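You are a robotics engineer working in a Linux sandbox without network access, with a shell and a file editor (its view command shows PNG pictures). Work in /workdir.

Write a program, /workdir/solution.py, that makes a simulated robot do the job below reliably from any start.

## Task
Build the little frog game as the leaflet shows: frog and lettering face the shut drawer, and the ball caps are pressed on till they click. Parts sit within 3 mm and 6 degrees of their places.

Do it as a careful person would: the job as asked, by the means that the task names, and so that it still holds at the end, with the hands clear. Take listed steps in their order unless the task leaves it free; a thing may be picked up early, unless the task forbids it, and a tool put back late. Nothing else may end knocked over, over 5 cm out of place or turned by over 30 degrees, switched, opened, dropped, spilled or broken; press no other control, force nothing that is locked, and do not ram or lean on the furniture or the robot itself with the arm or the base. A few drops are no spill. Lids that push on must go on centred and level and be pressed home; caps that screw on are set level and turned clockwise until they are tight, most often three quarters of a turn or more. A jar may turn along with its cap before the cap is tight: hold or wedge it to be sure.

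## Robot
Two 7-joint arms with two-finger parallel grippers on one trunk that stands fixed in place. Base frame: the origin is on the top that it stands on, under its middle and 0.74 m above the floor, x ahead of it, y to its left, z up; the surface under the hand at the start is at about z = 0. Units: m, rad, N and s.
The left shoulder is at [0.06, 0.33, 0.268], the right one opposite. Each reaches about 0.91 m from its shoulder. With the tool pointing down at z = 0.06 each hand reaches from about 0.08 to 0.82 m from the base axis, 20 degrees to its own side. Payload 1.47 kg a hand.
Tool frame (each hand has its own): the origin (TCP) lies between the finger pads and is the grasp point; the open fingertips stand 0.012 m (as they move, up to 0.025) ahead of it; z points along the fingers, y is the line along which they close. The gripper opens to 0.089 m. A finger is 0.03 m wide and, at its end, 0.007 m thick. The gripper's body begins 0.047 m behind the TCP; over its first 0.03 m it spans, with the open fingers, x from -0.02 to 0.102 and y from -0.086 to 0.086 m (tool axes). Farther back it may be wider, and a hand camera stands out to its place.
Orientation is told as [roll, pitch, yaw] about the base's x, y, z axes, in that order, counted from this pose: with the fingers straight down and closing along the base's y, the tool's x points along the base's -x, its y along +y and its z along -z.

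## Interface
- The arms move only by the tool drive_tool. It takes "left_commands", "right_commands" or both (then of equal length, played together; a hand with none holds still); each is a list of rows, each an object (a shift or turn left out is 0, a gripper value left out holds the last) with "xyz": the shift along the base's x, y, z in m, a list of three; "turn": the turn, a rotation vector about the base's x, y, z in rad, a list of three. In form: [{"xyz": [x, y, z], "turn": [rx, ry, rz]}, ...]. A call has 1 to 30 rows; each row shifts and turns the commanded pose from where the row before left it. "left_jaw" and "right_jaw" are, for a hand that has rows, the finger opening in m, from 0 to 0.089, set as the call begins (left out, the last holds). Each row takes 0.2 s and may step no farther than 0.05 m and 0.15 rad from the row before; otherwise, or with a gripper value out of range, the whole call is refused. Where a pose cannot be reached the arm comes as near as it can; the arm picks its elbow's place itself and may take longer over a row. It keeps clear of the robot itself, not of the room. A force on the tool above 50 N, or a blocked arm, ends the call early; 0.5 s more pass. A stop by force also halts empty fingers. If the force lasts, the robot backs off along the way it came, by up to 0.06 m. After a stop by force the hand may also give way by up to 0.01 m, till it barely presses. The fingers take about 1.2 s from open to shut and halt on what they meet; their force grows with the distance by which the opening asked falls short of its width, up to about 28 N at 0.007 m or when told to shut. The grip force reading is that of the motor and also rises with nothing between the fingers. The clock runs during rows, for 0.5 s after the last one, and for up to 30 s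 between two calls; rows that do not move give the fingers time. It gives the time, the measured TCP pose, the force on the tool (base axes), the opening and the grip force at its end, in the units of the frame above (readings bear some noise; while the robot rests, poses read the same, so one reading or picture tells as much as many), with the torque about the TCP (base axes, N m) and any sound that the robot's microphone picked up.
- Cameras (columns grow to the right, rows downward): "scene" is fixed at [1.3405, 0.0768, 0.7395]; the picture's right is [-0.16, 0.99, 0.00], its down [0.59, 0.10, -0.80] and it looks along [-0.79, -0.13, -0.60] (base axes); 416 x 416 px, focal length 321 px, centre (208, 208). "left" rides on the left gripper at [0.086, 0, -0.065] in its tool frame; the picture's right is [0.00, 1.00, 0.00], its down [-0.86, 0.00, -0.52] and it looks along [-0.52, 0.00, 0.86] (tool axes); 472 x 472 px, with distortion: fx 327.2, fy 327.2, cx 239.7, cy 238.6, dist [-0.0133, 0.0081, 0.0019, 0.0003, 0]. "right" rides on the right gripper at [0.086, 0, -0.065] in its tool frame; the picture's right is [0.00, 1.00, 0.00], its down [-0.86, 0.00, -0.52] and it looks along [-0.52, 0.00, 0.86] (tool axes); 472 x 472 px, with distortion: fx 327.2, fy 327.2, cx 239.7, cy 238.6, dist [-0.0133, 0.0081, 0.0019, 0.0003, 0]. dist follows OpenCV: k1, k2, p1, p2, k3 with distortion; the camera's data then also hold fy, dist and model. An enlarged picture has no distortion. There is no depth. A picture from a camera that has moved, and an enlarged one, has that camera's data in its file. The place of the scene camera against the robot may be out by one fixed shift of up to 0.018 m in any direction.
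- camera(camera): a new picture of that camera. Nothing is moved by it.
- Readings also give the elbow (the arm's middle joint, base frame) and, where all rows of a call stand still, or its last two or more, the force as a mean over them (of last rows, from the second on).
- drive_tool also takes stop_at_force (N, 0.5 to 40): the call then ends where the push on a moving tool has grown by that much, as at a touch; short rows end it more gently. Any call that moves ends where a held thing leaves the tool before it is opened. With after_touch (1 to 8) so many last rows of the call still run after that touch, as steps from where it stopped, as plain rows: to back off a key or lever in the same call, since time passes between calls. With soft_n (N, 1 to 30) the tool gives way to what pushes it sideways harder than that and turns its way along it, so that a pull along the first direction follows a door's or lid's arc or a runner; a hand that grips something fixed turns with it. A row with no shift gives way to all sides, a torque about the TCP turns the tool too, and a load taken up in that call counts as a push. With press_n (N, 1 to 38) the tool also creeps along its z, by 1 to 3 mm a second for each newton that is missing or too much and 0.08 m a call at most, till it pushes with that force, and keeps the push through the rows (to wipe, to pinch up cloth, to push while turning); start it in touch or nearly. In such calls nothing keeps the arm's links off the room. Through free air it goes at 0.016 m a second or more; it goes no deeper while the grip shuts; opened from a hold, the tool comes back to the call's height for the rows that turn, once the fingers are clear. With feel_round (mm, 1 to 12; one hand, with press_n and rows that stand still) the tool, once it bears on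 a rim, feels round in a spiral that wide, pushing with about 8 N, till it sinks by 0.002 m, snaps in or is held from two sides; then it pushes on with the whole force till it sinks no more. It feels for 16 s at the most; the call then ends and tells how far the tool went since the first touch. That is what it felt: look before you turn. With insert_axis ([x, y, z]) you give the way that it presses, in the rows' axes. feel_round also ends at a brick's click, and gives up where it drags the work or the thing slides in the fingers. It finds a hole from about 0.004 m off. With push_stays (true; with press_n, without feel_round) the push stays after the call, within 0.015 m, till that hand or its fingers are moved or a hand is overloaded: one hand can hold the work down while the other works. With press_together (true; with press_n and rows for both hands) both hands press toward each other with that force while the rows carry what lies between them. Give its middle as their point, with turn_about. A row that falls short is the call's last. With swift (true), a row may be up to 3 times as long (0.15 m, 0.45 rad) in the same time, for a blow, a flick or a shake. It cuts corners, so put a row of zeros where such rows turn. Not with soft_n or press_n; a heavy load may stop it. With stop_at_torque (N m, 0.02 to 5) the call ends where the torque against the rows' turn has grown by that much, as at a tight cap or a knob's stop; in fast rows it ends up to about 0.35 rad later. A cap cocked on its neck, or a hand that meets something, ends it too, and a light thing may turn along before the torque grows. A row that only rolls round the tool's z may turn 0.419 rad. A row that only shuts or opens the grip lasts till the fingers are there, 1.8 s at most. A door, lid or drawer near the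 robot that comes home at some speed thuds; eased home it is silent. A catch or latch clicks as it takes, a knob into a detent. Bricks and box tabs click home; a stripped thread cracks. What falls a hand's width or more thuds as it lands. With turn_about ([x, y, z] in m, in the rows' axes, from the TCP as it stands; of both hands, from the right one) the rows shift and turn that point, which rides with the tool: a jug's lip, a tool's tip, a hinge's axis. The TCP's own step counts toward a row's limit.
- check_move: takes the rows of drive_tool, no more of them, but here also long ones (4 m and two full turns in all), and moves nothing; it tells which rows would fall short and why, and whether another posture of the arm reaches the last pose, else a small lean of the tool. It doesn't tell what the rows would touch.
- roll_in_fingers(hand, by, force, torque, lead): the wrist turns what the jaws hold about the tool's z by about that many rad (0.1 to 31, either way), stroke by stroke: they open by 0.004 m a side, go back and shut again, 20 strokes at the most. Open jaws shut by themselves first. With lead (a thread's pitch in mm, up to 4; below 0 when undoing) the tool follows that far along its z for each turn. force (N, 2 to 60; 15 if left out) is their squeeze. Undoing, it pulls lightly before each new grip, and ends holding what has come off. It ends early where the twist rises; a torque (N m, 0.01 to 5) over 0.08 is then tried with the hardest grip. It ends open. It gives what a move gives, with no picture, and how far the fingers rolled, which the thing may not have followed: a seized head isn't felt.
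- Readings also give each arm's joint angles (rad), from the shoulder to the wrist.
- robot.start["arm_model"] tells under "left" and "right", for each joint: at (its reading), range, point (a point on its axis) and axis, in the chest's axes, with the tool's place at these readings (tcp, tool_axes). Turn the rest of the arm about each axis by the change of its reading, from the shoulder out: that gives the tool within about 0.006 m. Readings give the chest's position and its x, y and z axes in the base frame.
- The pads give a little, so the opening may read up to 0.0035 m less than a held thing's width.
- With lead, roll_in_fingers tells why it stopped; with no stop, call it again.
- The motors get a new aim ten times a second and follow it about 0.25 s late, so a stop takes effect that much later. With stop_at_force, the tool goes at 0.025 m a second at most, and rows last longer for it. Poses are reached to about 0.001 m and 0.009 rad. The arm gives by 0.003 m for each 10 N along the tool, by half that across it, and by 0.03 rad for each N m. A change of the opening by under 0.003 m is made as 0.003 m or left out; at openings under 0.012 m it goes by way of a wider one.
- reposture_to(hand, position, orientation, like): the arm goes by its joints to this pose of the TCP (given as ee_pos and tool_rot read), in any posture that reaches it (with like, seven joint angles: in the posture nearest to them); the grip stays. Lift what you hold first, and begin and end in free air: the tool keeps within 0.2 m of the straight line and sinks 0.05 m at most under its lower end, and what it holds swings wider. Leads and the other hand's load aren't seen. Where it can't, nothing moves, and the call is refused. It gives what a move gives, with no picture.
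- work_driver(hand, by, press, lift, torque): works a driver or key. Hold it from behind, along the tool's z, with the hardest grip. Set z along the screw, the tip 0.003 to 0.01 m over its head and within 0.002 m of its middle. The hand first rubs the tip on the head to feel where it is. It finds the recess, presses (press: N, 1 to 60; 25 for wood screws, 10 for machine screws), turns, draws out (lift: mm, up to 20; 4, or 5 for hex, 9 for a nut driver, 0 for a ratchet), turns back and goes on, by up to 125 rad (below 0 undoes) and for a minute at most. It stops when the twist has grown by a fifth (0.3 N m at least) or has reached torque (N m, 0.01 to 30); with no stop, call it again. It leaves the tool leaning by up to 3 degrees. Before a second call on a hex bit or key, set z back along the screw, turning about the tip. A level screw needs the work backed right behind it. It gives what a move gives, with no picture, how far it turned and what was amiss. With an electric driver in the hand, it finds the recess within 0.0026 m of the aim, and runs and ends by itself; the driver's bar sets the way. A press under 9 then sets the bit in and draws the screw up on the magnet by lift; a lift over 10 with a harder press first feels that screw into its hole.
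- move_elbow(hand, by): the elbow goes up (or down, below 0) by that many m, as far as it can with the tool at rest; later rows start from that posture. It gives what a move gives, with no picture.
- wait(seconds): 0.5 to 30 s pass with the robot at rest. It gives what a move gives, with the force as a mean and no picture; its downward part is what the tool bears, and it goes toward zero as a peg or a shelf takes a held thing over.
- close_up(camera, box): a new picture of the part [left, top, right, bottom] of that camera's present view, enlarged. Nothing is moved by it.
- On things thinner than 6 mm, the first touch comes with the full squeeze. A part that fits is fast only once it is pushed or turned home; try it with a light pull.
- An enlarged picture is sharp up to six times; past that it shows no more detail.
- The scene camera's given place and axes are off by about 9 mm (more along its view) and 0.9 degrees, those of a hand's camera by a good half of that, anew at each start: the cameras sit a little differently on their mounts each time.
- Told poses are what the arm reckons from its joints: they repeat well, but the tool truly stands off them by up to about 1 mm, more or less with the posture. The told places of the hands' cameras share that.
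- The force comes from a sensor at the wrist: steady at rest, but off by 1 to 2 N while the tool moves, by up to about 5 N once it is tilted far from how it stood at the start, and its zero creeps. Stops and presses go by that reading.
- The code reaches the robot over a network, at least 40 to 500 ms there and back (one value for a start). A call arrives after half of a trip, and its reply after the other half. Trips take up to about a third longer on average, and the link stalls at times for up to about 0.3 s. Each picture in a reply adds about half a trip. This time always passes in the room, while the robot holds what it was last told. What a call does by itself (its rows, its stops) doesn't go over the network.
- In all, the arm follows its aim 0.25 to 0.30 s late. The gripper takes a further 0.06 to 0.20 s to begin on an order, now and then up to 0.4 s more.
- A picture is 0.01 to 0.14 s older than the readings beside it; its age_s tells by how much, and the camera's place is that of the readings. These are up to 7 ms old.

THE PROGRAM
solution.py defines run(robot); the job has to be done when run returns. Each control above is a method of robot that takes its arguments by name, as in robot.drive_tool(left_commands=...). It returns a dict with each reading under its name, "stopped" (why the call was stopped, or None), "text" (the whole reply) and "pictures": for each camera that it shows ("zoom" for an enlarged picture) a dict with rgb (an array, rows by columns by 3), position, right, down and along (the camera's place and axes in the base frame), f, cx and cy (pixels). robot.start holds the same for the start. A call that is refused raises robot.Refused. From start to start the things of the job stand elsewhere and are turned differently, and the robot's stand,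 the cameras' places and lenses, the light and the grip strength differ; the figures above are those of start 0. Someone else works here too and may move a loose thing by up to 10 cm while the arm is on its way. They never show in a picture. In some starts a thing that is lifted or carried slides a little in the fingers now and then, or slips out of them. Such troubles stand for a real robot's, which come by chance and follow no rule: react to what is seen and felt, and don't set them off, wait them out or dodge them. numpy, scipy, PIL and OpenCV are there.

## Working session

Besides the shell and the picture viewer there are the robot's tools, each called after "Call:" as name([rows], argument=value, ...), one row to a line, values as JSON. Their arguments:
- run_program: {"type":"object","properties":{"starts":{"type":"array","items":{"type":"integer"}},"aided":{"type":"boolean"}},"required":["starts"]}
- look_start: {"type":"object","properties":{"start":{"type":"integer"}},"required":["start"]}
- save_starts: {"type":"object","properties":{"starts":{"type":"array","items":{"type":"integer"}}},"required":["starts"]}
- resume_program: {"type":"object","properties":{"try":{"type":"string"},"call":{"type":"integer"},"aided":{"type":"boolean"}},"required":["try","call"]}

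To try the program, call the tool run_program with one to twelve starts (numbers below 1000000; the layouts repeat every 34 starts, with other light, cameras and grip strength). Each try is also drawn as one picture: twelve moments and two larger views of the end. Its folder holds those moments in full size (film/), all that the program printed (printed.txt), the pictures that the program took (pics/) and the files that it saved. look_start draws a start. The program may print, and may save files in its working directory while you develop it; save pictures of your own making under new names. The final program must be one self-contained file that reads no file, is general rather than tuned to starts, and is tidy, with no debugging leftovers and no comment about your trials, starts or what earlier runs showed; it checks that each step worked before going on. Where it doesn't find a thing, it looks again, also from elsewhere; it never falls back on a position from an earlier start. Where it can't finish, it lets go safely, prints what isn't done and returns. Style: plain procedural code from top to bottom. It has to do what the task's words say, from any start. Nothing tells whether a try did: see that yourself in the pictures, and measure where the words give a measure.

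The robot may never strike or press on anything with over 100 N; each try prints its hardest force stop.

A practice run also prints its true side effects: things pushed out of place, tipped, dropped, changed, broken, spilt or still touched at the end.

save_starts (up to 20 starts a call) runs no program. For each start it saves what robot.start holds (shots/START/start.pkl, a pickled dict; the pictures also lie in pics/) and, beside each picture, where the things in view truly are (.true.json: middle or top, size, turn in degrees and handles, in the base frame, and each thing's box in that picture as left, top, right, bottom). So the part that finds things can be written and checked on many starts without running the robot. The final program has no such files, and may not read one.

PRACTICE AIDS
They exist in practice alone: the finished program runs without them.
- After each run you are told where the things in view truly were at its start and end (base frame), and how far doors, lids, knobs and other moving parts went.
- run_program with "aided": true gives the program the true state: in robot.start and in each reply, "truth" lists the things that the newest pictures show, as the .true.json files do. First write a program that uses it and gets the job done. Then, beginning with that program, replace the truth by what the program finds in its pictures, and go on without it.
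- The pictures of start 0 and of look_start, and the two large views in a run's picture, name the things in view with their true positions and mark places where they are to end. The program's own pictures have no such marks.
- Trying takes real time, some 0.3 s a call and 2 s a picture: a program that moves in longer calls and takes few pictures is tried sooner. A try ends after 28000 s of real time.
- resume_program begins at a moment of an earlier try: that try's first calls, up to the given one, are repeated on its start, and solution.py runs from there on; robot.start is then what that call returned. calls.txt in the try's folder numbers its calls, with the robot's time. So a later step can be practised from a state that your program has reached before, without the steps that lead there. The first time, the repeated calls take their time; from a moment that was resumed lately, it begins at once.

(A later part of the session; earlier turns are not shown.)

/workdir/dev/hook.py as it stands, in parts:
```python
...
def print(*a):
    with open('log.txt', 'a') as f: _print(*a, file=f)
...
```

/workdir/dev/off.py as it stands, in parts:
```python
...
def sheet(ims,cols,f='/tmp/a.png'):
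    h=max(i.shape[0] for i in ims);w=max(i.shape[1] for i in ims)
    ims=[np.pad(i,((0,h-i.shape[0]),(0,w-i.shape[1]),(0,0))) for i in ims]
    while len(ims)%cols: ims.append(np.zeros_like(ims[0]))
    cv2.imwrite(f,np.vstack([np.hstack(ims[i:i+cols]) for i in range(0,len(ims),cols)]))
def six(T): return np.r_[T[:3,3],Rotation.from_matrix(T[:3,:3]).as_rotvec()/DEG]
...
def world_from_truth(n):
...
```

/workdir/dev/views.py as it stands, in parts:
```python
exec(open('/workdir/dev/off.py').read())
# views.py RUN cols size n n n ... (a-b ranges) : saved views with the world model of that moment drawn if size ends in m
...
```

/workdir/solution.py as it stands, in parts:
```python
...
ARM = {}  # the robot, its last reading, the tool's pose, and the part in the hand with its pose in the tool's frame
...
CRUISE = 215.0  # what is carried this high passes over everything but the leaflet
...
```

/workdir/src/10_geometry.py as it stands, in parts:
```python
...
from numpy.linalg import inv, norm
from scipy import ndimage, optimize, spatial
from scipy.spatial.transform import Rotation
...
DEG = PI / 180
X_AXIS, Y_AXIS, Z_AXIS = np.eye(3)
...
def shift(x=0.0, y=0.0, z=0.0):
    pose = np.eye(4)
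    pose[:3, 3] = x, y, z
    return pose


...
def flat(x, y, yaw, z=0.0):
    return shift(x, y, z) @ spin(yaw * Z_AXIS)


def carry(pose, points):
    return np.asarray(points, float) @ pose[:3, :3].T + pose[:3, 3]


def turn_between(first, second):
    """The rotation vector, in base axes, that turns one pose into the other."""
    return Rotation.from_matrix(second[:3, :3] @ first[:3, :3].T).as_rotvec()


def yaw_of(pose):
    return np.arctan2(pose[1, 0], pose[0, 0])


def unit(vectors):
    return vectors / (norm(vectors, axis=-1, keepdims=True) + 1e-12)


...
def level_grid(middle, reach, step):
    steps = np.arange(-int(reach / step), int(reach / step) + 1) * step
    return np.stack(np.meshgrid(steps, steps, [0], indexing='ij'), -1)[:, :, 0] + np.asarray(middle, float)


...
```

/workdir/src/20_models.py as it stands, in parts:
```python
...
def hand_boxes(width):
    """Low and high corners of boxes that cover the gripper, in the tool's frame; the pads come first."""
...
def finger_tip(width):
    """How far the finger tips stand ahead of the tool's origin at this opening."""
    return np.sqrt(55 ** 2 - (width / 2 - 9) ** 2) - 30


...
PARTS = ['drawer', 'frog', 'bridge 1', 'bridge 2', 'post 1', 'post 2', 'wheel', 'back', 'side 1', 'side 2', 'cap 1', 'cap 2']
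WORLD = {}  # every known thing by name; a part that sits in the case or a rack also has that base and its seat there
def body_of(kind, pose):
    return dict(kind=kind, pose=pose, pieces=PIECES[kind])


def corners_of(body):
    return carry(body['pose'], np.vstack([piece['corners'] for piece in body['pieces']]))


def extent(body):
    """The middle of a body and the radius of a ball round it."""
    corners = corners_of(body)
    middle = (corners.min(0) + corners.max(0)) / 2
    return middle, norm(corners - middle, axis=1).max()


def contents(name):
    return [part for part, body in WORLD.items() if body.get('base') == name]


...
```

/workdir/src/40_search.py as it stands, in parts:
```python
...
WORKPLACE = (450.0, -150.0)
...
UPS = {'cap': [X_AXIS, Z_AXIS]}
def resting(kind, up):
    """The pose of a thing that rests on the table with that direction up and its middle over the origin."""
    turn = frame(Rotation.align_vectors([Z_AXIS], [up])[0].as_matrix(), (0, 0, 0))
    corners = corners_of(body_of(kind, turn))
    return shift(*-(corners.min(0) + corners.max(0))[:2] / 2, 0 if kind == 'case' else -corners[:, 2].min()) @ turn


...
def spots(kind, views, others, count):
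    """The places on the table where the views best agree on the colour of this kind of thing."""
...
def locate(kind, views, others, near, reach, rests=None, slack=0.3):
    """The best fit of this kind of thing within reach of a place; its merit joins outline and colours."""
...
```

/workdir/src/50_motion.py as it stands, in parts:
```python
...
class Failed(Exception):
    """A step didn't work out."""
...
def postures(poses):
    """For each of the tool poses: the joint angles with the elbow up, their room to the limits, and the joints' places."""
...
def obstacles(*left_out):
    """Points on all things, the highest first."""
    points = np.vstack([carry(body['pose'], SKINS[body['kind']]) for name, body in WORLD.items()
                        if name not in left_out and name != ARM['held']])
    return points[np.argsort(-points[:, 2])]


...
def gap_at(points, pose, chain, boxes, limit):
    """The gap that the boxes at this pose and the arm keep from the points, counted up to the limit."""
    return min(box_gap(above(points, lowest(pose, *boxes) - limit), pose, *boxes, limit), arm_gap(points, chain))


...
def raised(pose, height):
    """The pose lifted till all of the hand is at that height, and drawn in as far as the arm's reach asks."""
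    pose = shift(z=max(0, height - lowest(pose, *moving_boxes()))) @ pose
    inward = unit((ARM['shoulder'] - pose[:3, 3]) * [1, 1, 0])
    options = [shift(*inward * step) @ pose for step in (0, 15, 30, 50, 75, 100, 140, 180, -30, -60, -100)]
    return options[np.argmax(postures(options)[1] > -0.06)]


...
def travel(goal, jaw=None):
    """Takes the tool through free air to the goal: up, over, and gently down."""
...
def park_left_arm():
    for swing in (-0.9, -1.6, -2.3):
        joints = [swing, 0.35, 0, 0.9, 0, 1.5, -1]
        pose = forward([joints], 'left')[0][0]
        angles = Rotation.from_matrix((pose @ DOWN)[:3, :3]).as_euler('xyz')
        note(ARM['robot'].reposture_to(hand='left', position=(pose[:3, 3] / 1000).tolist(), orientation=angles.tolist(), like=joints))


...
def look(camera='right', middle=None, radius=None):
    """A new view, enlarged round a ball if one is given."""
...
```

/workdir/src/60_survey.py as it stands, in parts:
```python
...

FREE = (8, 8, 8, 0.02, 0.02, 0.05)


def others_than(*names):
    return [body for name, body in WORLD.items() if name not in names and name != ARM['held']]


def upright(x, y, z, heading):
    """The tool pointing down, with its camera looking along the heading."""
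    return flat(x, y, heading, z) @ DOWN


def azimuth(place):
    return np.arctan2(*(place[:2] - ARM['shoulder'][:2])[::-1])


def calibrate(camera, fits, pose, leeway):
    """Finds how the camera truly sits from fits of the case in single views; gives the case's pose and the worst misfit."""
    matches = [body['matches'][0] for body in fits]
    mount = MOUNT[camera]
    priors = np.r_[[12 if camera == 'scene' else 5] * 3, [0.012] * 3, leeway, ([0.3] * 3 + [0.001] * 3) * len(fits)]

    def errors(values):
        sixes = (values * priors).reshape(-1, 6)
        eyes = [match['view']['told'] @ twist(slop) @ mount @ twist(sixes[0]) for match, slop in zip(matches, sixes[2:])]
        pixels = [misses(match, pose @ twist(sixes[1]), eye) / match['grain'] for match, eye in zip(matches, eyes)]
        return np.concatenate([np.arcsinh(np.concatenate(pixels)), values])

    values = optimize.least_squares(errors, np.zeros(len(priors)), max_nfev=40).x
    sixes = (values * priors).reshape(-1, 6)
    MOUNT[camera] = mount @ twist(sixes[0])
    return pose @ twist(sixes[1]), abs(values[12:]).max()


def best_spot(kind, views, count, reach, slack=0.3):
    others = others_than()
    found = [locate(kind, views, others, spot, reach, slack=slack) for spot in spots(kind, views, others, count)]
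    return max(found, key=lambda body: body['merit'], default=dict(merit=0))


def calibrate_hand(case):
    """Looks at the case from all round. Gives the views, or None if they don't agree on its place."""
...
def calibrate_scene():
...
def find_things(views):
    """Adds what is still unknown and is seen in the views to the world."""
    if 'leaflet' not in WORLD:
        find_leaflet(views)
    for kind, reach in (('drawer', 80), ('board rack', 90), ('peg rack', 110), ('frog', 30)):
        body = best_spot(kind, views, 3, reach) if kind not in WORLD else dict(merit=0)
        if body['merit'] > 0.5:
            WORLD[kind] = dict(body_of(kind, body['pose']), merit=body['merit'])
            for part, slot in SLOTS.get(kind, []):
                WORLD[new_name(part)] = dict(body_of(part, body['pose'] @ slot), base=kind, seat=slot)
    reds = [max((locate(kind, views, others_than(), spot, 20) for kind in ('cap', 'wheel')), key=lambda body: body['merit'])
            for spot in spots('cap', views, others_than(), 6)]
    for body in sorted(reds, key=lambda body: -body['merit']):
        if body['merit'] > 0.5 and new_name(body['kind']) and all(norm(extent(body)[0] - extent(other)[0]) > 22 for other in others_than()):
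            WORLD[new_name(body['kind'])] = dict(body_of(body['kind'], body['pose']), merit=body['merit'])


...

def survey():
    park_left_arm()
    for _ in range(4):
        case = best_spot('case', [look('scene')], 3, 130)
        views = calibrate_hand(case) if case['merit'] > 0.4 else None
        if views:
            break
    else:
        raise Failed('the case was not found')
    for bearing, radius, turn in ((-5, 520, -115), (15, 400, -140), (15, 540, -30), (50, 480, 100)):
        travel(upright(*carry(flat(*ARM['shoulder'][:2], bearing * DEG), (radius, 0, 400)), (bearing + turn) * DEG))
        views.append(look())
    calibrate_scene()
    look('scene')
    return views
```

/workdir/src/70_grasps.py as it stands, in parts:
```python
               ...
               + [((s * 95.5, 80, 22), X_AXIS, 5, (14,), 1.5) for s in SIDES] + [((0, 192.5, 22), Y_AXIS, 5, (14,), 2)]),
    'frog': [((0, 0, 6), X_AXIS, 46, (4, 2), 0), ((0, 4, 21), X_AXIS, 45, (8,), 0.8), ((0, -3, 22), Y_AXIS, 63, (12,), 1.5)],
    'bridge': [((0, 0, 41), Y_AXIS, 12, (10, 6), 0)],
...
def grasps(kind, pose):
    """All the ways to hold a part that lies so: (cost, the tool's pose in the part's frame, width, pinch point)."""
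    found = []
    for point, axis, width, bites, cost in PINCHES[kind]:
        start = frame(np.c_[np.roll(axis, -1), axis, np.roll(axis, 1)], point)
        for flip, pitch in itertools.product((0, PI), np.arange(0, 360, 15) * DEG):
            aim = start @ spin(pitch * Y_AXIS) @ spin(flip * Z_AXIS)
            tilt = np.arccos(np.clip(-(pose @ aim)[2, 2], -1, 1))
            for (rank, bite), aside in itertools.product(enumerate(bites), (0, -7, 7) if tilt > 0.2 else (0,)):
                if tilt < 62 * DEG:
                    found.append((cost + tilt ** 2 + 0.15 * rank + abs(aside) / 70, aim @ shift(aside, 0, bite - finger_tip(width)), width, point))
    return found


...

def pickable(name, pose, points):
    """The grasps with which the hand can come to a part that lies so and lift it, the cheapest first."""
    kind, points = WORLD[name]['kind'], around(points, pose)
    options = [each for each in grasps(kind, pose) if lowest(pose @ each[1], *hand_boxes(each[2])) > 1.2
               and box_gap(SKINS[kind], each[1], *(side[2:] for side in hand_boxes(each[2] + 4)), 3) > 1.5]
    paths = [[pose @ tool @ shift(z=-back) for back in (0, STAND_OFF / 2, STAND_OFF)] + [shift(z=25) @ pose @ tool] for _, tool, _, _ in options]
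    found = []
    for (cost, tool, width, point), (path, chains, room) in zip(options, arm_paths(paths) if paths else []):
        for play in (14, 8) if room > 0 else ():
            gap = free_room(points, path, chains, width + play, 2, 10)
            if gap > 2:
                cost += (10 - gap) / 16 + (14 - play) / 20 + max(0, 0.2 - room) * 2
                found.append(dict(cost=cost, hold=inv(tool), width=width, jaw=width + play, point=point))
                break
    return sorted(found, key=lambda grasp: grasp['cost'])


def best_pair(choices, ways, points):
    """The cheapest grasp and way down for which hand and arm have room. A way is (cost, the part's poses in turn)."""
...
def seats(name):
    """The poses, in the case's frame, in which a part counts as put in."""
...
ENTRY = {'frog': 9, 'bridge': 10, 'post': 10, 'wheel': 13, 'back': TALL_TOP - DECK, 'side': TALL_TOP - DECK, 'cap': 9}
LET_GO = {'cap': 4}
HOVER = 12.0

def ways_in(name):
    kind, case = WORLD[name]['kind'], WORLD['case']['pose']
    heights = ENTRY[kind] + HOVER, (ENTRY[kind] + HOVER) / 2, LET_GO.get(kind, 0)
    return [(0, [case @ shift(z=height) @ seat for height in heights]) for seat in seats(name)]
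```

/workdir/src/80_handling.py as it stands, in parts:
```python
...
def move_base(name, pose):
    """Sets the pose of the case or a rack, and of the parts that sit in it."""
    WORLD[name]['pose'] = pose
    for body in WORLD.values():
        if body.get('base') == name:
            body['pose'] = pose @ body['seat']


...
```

```bash
cd /workdir && python - <<'EOF'
def sub(f,a,b,n=1):
    s=open(f).read();assert s.count(a)>=1,(f,a);open(f,'w').write(s.replace(a,b) if n==0 else s.replace(a,b,n))
f='src/60_survey.py'
s=open(f).read()
sub(f,'''FREE = (8, 8, 8, 0.02, 0.02, 0.05)
''','''FREE = (8, 8, 8, 0.02, 0.02, 0.05)
REACHES = {'case': 130, 'drawer': 80, 'board rack': 90, 'peg rack': 110, 'back': 60, 'side': 60}  # from a spot of colour to the middle
# Where the hand looks over the table from: bearing and distance from the shoulder, and which way it faces from that bearing.
SWEEP = [(-5, 520, -115), (15, 400, -140), (15, 540, -30), (50, 480, 100),
         (75, 430, 40), (35, 560, -60), (30, 330, 170), (-20, 400, 60), (0, 600, 30), (40, 400, -100)]
''')
sub(f,'''def best_spot(kind, views, count, reach, slack=0.3):
    others = others_than()
    found = [locate(kind, views, others, spot, reach, slack=slack) for spot in spots(kind, views, others, count)]
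''','''def best_spot(kind, views, others):
    found = [locate(kind, views, others, spot, REACHES.get(kind, 30)) for spot in spots(kind, views, others, 3)]
''')
sub(f,'''def calibrate(camera''','''def lookout(place, turn):
    """A pose high up from which the hand's camera sees a place, facing that many degrees from the arm's own way."""
    heading = azimuth(place) + turn * DEG
    return raised(upright(*carry(flat(*place[:2], heading), (-90, 0, 310)), heading), CRUISE)


def sweep_poses():
    return [upright(*carry(flat(*ARM['shoulder'][:2], bearing * DEG), (radius, 0, 400)), (bearing + turn) * DEG)
            for bearing, radius, turn in SWEEP]


def calibrate(camera''')
sub(f,'''    for kind, reach in (('drawer', 80), ('board rack', 90), ('peg rack', 110), ('frog', 30)):
        body = best_spot(kind, views, 3, reach) if kind not in WORLD else dict(merit=0)
        if body['merit'] > 0.5:
            WORLD[kind] = dict(body_of(kind, body['pose']), merit=body['merit'])''','''    for kind in ('drawer', 'board rack', 'peg rack', 'frog'):
        body = best_spot(kind, views, others_than()) if kind not in WORLD else dict(merit=0)
        if body['merit'] > 0.5:
            WORLD[kind] = body_of(kind, body['pose'])''')
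sub(f,"= dict(body_of(body['kind'], body['pose']), merit=body['merit'])","= body_of(body['kind'], body['pose'])")
s=open(f).read();i=s.index('def survey():')
s=s[:i]+'''def find_case():
    """Finds the case and, by it, how the cameras sit. Gives the hand's views of it."""
    for pose in sweep_poses()[:5]:
        case = best_spot('case', [look('scene'), look()], others_than())
        views = calibrate_hand(case) if case['merit'] > 0.4 else None
        if views:
            calibrate_scene()
            return views
        travel(pose)
    raise Failed('the case was not found')


def survey():
    park_left_arm()
    views = find_case()
    for count, pose in enumerate(sweep_poses(), 1):
        travel(pose)
        views.append(look())
        if count >= 4 and count % 2 == 0:
            find_things(views)
            if all(name in WORLD for name in PARTS + ['leaflet']):
                return
    missing = [name for name in PARTS if name not in WORLD]
    if missing:
        raise Failed('not found: ' + ', '.join(missing))


def find_again(name):
    """Looks for a thing that isn't where it was: round its last place first, then all over the table."""
    kind, near = WORLD[name]['kind'], extent(WORLD[name])[0]
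    others, views = others_than(name, *contents(name)), []
    for pose in [lookout(near, turn) for turn in (120, 240, 40)] + sweep_poses():
        travel(raised(pose, CRUISE), None if ARM['held'] else 89)
        views += [look()] + ([look('scene', near, 330)] if len(views) < 3 else [])
        body = best_spot(kind, views, others)
        if body['merit'] > 0.62:
            WORLD[name].pop('base', None)
            move_base(name, body['pose'])
            return
    raise Failed(f'the {name} was not found again')
'''
open(f,'w').write(s)

f='src/70_grasps.py'
sub(f,"""    'frog': [((0, 0, 6)""","""    'knob': [((0, -27, 19), X_AXIS, 22, (8,), 0)],
    'frog': [((0, 0, 6)""")
sub(f,'''def pickable(name, pose, points):''','''def pickable(name, pose, points, handle=None):''')
sub(f,"grasps(kind, pose) if lowest","grasps(handle or kind, pose) if lowest")
sub(f,"found.append(dict(cost=cost, hold=inv(tool), width=width, jaw=width + play, point=point))","found.append(dict(cost=cost, hold=inv(tool), width=width, jaw=width + play))")
sub(f,"aside) / 70, aim @ shift(aside, 0, bite - finger_tip(width)), width, point))","aside) / 70, aim @ shift(aside, 0, bite - finger_tip(width)), width))")
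sub(f,"(cost, the tool's pose in the part's frame, width, pinch point)","(cost, the tool's pose in the part's frame, width)")
sub(f,"for _, tool, _, _ in options]","for _, tool, _ in options]")
sub(f,"for (cost, tool, width, point), (path","for (cost, tool, width), (path")
s=open(f).read();i=s.index('def ways_in')
s=s[:i]+'''def ways_in(name, case=None):
    """The ways of a part into the case. The drawer is carried in part of its length, with room above and below it."""
    kind, case = WORLD[name]['kind'], WORLD['case']['pose'] if case is None else case
    if kind == 'drawer':
        return [((out / 110) ** 3, [case @ seats(name)[0] @ shift(0, -y, 2.5) for y in np.linspace(195 + HOVER, out, 4)])
                for out in range(55, 140, 15)]
    heights = np.linspace(ENTRY[kind] + HOVER, LET_GO.get(kind, 0), 3)
    return [(0, [case @ shift(z=height) @ seat for height in heights]) for seat in seats(name)]


def way_down(pose):
    return [(0, [shift(z=height) @ pose for height in (20, 10, 0)])]


def grasp_for(name, ways, pose=None, handle=None):
    """The best grasp of a part, where it lies or at the given pose, for one of the ways."""
    points = obstacles(name)
    return best_pair(pickable(name, WORLD[name]['pose'] if pose is None else pose, points, handle), ways, points)


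def free_spots(name, kept_free):
    """Places between the known things, and so on the table, where a part has room; the handiest first."""
    points = obstacles(name)
    grid = level_grid((*WORKPLACE, 0), 520, 20).reshape(-1, 3)[:, :2]
    grid = grid[spatial.Delaunay(points[points[:, 2] < 10][::5, :2]).find_simplex(grid) >= 0]
    gaps = spatial.cKDTree(points[:, :2]).query(grid)[0] - extent(WORLD[name])[1]
    spare = spatial.cKDTree(kept_free[:, :2]).query(grid)[0] - extent(WORLD[name])[1]
    costs = ((norm(grid - ARM['shoulder'][:2], axis=1) - 470) / 200) ** 2 + np.maximum(0, 1 - gaps / 90) * 2
    chosen = []
    for k in np.argsort(costs):
        if min(gaps[k], spare[k]) > 25 and len(chosen) < 8 and all(norm(grid[k] - spot) > 50 for spot in chosen):
            chosen.append(grid[k])
    return chosen


def place_aside(name, choices, kept_free):
    """A pose on the table to which one of the grasps takes a part, and from which it can then go in if there is such a one."""
    body, points, fallback = WORLD[name], obstacles(name), None
    ups = [body['pose'][2, :3]] if body['kind'] == 'wheel' else UPS.get(body['kind'], [Z_AXIS])[:1]
    for spot, up, yaw in itertools.product(free_spots(name, kept_free), ups, np.arange(0, 360, 45) * DEG):
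        pose = flat(*spot, yaw) @ resting(body['kind'], up)
        if best_pair(choices, way_down(pose), points):
            if grasp_for(name, ways_in(name), pose):
                return pose
            fallback = pose if fallback is None else fallback
    return fallback
'''
open(f,'w').write(s)
EOF
cat > src/75_lane.py <<'EOF'


# ---------------------------------------------------------------- making room for the drawer

def patch(xs, ys):
    """Points all over a level rectangle."""
    spans = [np.linspace(*ends, int(np.ptp(ends) / 22) + 2) for ends in (xs, ys)]
    return np.array(list(itertools.product(*spans, [0])))


FOOTPRINT = patch((-120, 120), (-110, 110))
LANE = np.vstack([patch((-108, 108), (-326, -110)), patch((-11, 11), (-350, -326))])  # what the drawer sweeps on its way in


def gaps_to(names, area, offsets, yaws):
    """The gap between the named things and an area of the case, for each turn and each shift of the case."""
    cell, middle = 4.0, WORLD['case']['pose'][:2, 3]
    free = np.ones((320, 320), bool)
    for name in names:
        for piece in WORLD[name]['pieces']:
            ring = cv2.convexHull(np.round((carry(WORLD[name]['pose'], piece['corners'])[:, :2] - middle) / cell + 160).astype(np.int32))
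            cv2.fillConvexPoly(free.view(np.uint8), ring, 0)
    distance = ndimage.distance_transform_edt(free).T * cell if not free.all() else np.full(free.shape, 999.0)
    cells = [np.round((offsets[..., None, :] + carry(flat(0, 0, yaw), area)[:, :2]) / cell + 160).astype(int) for yaw in yaws]
    return np.array([distance[each[..., 0], each[..., 1]].min(-1) for each in cells])


def cheapest_walks(weights):
    """Walks over a grid of turns and shifts from its middle: the cost of each cell, and the cell before it."""
    numbers = np.arange(weights.size).reshape(weights.shape)
    starts, ends, costs = [], [], []
    for step in set(itertools.product((-1, 0, 1), repeat=3)) - {(0, 0, 0)}:
        here, there = (tuple(slice(max(0, -s * k), size - max(0, s * k)) for k, size in zip(step, weights.shape)) for s in (1, -1))
        starts.append(numbers[here].ravel())
        ends.append(numbers[there].ravel())
        costs.append(weights[there].ravel() * norm(np.multiply(step, (1.3, 1, 1))))
    graph = sparse.csr_matrix((np.concatenate(costs), (np.concatenate(starts), np.concatenate(ends))))
    return sparse.csgraph.dijkstra(graph, indices=weights.size // 2, return_predecessors=True)


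def plan_lane():
    """Finds a pose of the case, its present one if that will do, at which the drawer can go in.

    Gives the case's poses on the way there, and the small parts that have to make room.
    """
    case = WORLD['case']['pose']
    small = [name for name in PARTS[1:] if 'base' not in WORLD[name]]
    fixed = [name for name in WORLD if name not in PARTS + ['case']]
    offsets, yaws = level_grid((0, 0, 0), 180, 10)[..., :2], yaw_of(case) + np.arange(-36, 37) * 5 * DEG
    poses = lambda numbers: [flat(*case[:2, 3] + offsets[i, j], yaws[k]) for k, i, j in zip(*np.unravel_index(numbers, swept.shape))]
    swept, lane = gaps_to(fixed + ['drawer'], FOOTPRINT, offsets, yaws), gaps_to(fixed, LANE, offsets, yaws)
    start = swept.size // 2
    weights = 1 + 3 * np.maximum(0, 3 - swept / 10) ** 2 + 1000 * (swept < min(16, swept.flat[start]))
    weights += 3 * (gaps_to(small, FOOTPRINT, offsets, yaws) < 20)
    costs, before = cheapest_walks(weights)
    costs = costs.reshape(swept.shape) + sum(15 * (gaps_to([name], LANE, offsets, yaws) < 12) for name in small)
    costs += np.maximum(0, 35 - lane) + np.maximum(0, 40 - swept) / 2
    for point, least, most in (((0, -240, 0), 280, 680), ((-110, 100, 0), 240, 690), ((110, 100, 0), 240, 690)):
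        places = case[:2, 3] + offsets + np.array([carry(flat(0, 0, yaw), point)[:2] for yaw in yaws])[:, None, None]
        radius = norm(places - ARM['shoulder'][:2], axis=-1)
        costs += np.maximum(0, np.maximum(least + 30 - radius, radius - most + 30)) ** 2 / 40
    staying = costs.flat[start] - 60 if lane.flat[start] >= 8 else np.inf
    costs[lane < 20] = np.inf
    costs.flat[start] = staying
    choices, refused = pickable('drawer', WORLD['drawer']['pose'], obstacles('drawer')), []
    for goal in np.argsort(costs, axis=None)[:20000]:
        cell = np.array(np.unravel_index(goal, costs.shape))
        if costs.flat[goal] > 1000 or len(refused) > 40:
            break
        if any(abs(cell - other).max() < 3 for other in refused):
            continue
        numbers = [goal]
        while numbers[0] != start:
            numbers.insert(0, before[numbers[0]])
        path = poses(numbers)
        area = spatial.cKDTree(swept_area(path)[:, :2])
        in_way = [name for name in small if area.query(corners_of(WORLD[name])[:, :2])[0].min() < (16 if goal == start else 26)]
        move_base('case', path[-1])
        grasp = best_pair(choices, ways_in('drawer'), obstacles('drawer', *in_way))
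        move_base('case', case)
        if grasp and (goal == start or grasp['cost'] < 4):
            return path, in_way
        refused.append(cell)
    raise Failed('there is no room to slide the drawer in')


def swept_area(path):
    """Points all over where the case goes on its path, and the drawer after it."""
    return np.vstack([carry(pose, FOOTPRINT) for pose in path[1:]] + [carry(path[-1], LANE)])


def strokes_along(path, post):
    """Poses of the case along a path, shuffled to and fro in line with the post by which it is held.

    A grip on a post can't twist the heavy case while it stands, but it can while it slides.
    """
    opposite, along, poses = -post * [1, 1, 0], unit(post * [1, 1, 0]), []
    for first, second in zip(path, path[1:]):
        turn = turn_between(first, second)[2]
        count = int(max(abs(turn) / (1.25 * DEG), norm(np.cross(carry(inv(first) @ second, opposite) - opposite, along)) / 2.5) + 0.99)
        for share in np.linspace(0, 1, max(count, 1) + 1)[1:]:
            pose = flat(*first[:2, 3] + share * (second - first)[:2, 3], yaw_of(first) + share * turn)
            poses.append(pose @ shift(*along * (6 if len(poses) % 2 else -6)))
    return poses + [path[-1]]


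def walking_grasp(path):
    """The grasp on a tall post that follows the most of the path, with that part of the path."""
    points, best = obstacles('case'), None
    for grasp in pickable('case', WORLD['case']['pose'], points):
        if grasp['hold'][2, 2] < -0.99:
            tools = [pose @ inv(grasp['hold']) for pose in path]
            joints, room, chains = postures(tools)
            good = (room > 0.08) & (abs(np.diff(joints[:, 6], prepend=joints[0, 6])) < 1)
            good &= [gap_at(points, tool, chain, hand_boxes(grasp['jaw']), 20) > 15 for tool, chain in zip(tools, chains)]
            count = np.argmin(np.r_[good, False])
            if count > 1 and (not best or (count, room[:count].min()) > best['worth']):
                best = dict(grasp, worth=(count, room[:count].min()), path=path[:count])
    return best
EOF
sed -i 's/^from scipy import ndimage, optimize, spatial/from scipy import ndimage, optimize, sparse, spatial/' src/10_geometry.py
cat > dev/lanes.py <<'EOF'
exec(open('/workdir/dev/off.py').read())
ims=[]
def plot(path,txt):
    im=np.full((380,380,3),255,np.uint8);P=lambda p:np.round(np.c_[(p[:,1]+750)/3.2,(p[:,0]+150)/3.2]).astype(np.int32)
    for k,b in WORLD.items():
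        for pc in b['pieces']: cv2.polylines(im,[cv2.convexHull(P(carry(b['pose'],pc['corners'])))],True,(0,0,0) if k!='case' else (0,150,0),1)
    for T in path[1:]: cv2.polylines(im,[cv2.convexHull(P(carry(T,FOOTPRINT)))],True,(255,200,120),1)
    if path:
        cv2.polylines(im,[cv2.convexHull(P(carry(path[-1],FOOTPRINT)))],True,(255,0,0),1);cv2.polylines(im,[cv2.convexHull(P(carry(path[-1],LANE)))],True,(0,0,255),1)
    cv2.putText(im,txt,(3,372),0,.42,(0,0,200),1);return im
for n in ([int(a) for a in sys.argv[1:]] or range(34)):
    world_from_truth(n);t=time.time();c=WORLD['case']['pose']
    try: path,inway=plan_lane()
    except Failed as e: print(n,e);ims.append(plot([],'%d FAIL'%n));continue
    g=walking_grasp(path) if len(path)>1 else None
    d=six(inv(c)@path[-1]);txt='%d: %d steps %.0fmm %.0fdeg %s'%(n,len(path)-1,norm(d[:2]),d[5],inway)
    ims.append(plot(path,txt));o=''
    for name in inway:
        p=place_aside(name,pickable(name,WORLD[name]['pose'],obstacles(name)),swept_area(path));o+=' aside %s'%(None if p is None else p[:2,3].round())
        if p is not None: WORLD[name]['pose']=p
    move_base('case',path[-1]);bad=[]
    for name in PARTS:
        gg=grasp_for(name,ways_in(name))
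        if not gg or gg['cost']>3: bad.append((name,gg and round(gg['cost'],1)))
        WORLD[name].update(base='case',seat=seats(name)[0]);move_base('case',path[-1])
    print(txt,'walk',g and g['worth'],o,bad,'%.1fs'%(time.time()-t),flush=True)
for k in range(0,len(ims),12): sheet(ims[k:k+12],4,'/tmp/l%d.png'%(k//12))
EOF
mv src/80_handling.py /tmp/80_old.py; python dev/lanes.py
```

```text
0: 0 steps 0mm 0deg ['cap 1'] walk None  aside [-52. 150.] [('cap 2', None)] 10.3s
1: 0 steps 0mm -0deg ['cap 1', 'cap 2'] walk None  aside [ 548. -370.] aside [-52. 150.] [] 11.2s
2: 0 steps 0mm -0deg ['frog', 'cap 2'] walk None  aside [ 610. -467.] aside [-52. 170.] [] 11.8s
3: 16 steps 22mm -80deg ['frog', 'wheel', 'cap 1'] walk (np.int64(17), np.float64(0.6767380335287738))  aside [-70. 173.] aside [ 530. -270.] aside [ 308. -110.] [('frog', None)] 12.6s
4: 0 steps 0mm -0deg ['cap 1', 'cap 2'] walk None  aside [ 528. -250.] aside [-52. 150.] [] 14.1s
5: 4 steps 45mm 10deg ['frog'] walk (np.int64(5), np.float64(0.5924710306375589))  aside [ 250. -227.] [('cap 2', None)] 13.0s
6: 7 steps 81mm -0deg ['frog', 'wheel'] walk (np.int64(8), np.float64(0.5546407661817616))  aside [ 368. -368.] aside [-70. 150.] [('cap 2', None)] 11.6s
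7: 0 steps 0mm 0deg ['frog'] walk None  aside [ 690. -507.] [] 10.9s
8: 0 steps 0mm 0deg [] walk None  [] 9.6s
9: 0 steps 0mm -0deg ['wheel'] walk None  aside [-50. 170.] [] 9.8s
10: 21 steps 50mm -105deg ['frog', 'wheel', 'cap 2'] walk (np.int64(22), np.float64(0.6532727768283895))  aside [ 470. -447.] aside [-70. 150.] aside [ 468. -310.] [('cap 2', None)] 12.5s
11: 4 steps 50mm -20deg [] walk (np.int64(5), np.float64(0.7255367910857793))  [] 11.1s
12: 16 steps 194mm -5deg ['frog'] walk (np.int64(17), np.float64(0.5061780115934181))  aside [-73. 170.] [('frog', None)] 11.8s
13: 0 steps 0mm 0deg ['frog'] walk None  aside [-73. 170.] [] 12.7s
14: 14 steps 172mm 10deg [] walk (np.int64(15), np.float64(0.5808035676099476))  [] 12.0s
15: 13 steps 67mm -65deg ['frog'] walk (np.int64(14), np.float64(0.6633503166493))  aside [-70. 173.] [('cap 1', None)] 13.5s
16: 22 steps 54mm 110deg ['frog', 'cap 2'] walk (np.int64(23), np.float64(0.7105761013737448))  aside [550.  13.] aside [ 508. -370.] [] 14.4s
17: 11 steps 149mm -5deg ['frog'] walk (np.int64(12), np.float64(0.6980807136175651))  aside [-50. 193.] [] 14.9s
18: 13 steps 81mm -65deg ['wheel'] walk (np.int64(14), np.float64(0.6801171357987961))  aside [-70. 150.] [] 13.9s
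19: 0 steps 0mm 0deg ['frog', 'cap 1', 'cap 2'] walk None  aside [-50. 173.] aside [ 568. -470.] aside [ 468. -390.] [('frog', np.float64(3.9))] 14.1s
20: 15 steps 0mm 75deg [] walk (np.int64(16), np.float64(0.6915549952496587))  [] 11.8s
21: 0 steps 0mm 0deg ['frog'] walk None  aside [-70. 173.] [] 12.8s
22: 11 steps 64mm -55deg ['wheel'] walk (np.int64(12), np.float64(0.6915017724951344))  aside [-50. 170.] [] 13.3s
23: 19 steps 67mm -95deg [] walk (np.int64(20), np.float64(0.6759424154608913))  [('cap 2', None)] 11.6s
24: 0 steps 0mm 0deg [] walk None  [] 11.8s
25: 0 steps 0mm 0deg [] walk None  [] 13.1s
26: 4 steps 57mm 15deg ['cap 2'] walk (np.int64(5), np.float64(0.524585108588242))  aside [-52. 150.] [('cap 1', None)] 12.8s
27: 0 steps 0mm -0deg [] walk None  [] 11.4s
28: 0 steps 0mm -0deg [] walk None  [] 11.9s
29: 9 steps 64mm -45deg ['frog'] walk (np.int64(10), np.float64(0.6865632892053966))  aside [  7. 170.] [] 14.0s
30: 11 steps 22mm -55deg [] walk (np.int64(12), np.float64(0.6891887301847872))  [] 13.2s
31: 0 steps 0mm 0deg [] walk None  [] 11.4s
32: 4 steps 57mm -10deg ['frog'] walk (np.int64(5), np.float64(0.5788294755041629))  aside [ 590. -407.] [] 12.6s
33: 22 steps 28mm -90deg ['frog', 'wheel'] walk (np.int64(23), np.float64(0.5749421216160067))  aside [-70. 173.] aside [ 510. -310.] [] 12.9s
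```

```bash
cd /workdir && ls src dev /tmp/80_old.py /tmp/l?.png
```

```text
/tmp/80_old.py
/tmp/l0.png
/tmp/l1.png
/tmp/l2.png

dev:
build.py
deckfit.py
hook.py
lanes.py
lay.py
mont.py
off.py
og.py
shape.py
survey_lib.py
t.py
views.py
vis.py

src:
10_geometry.py
20_models.py
30_vision.py
40_search.py
50_motion.py
60_survey.py
70_grasps.py
75_lane.py
```

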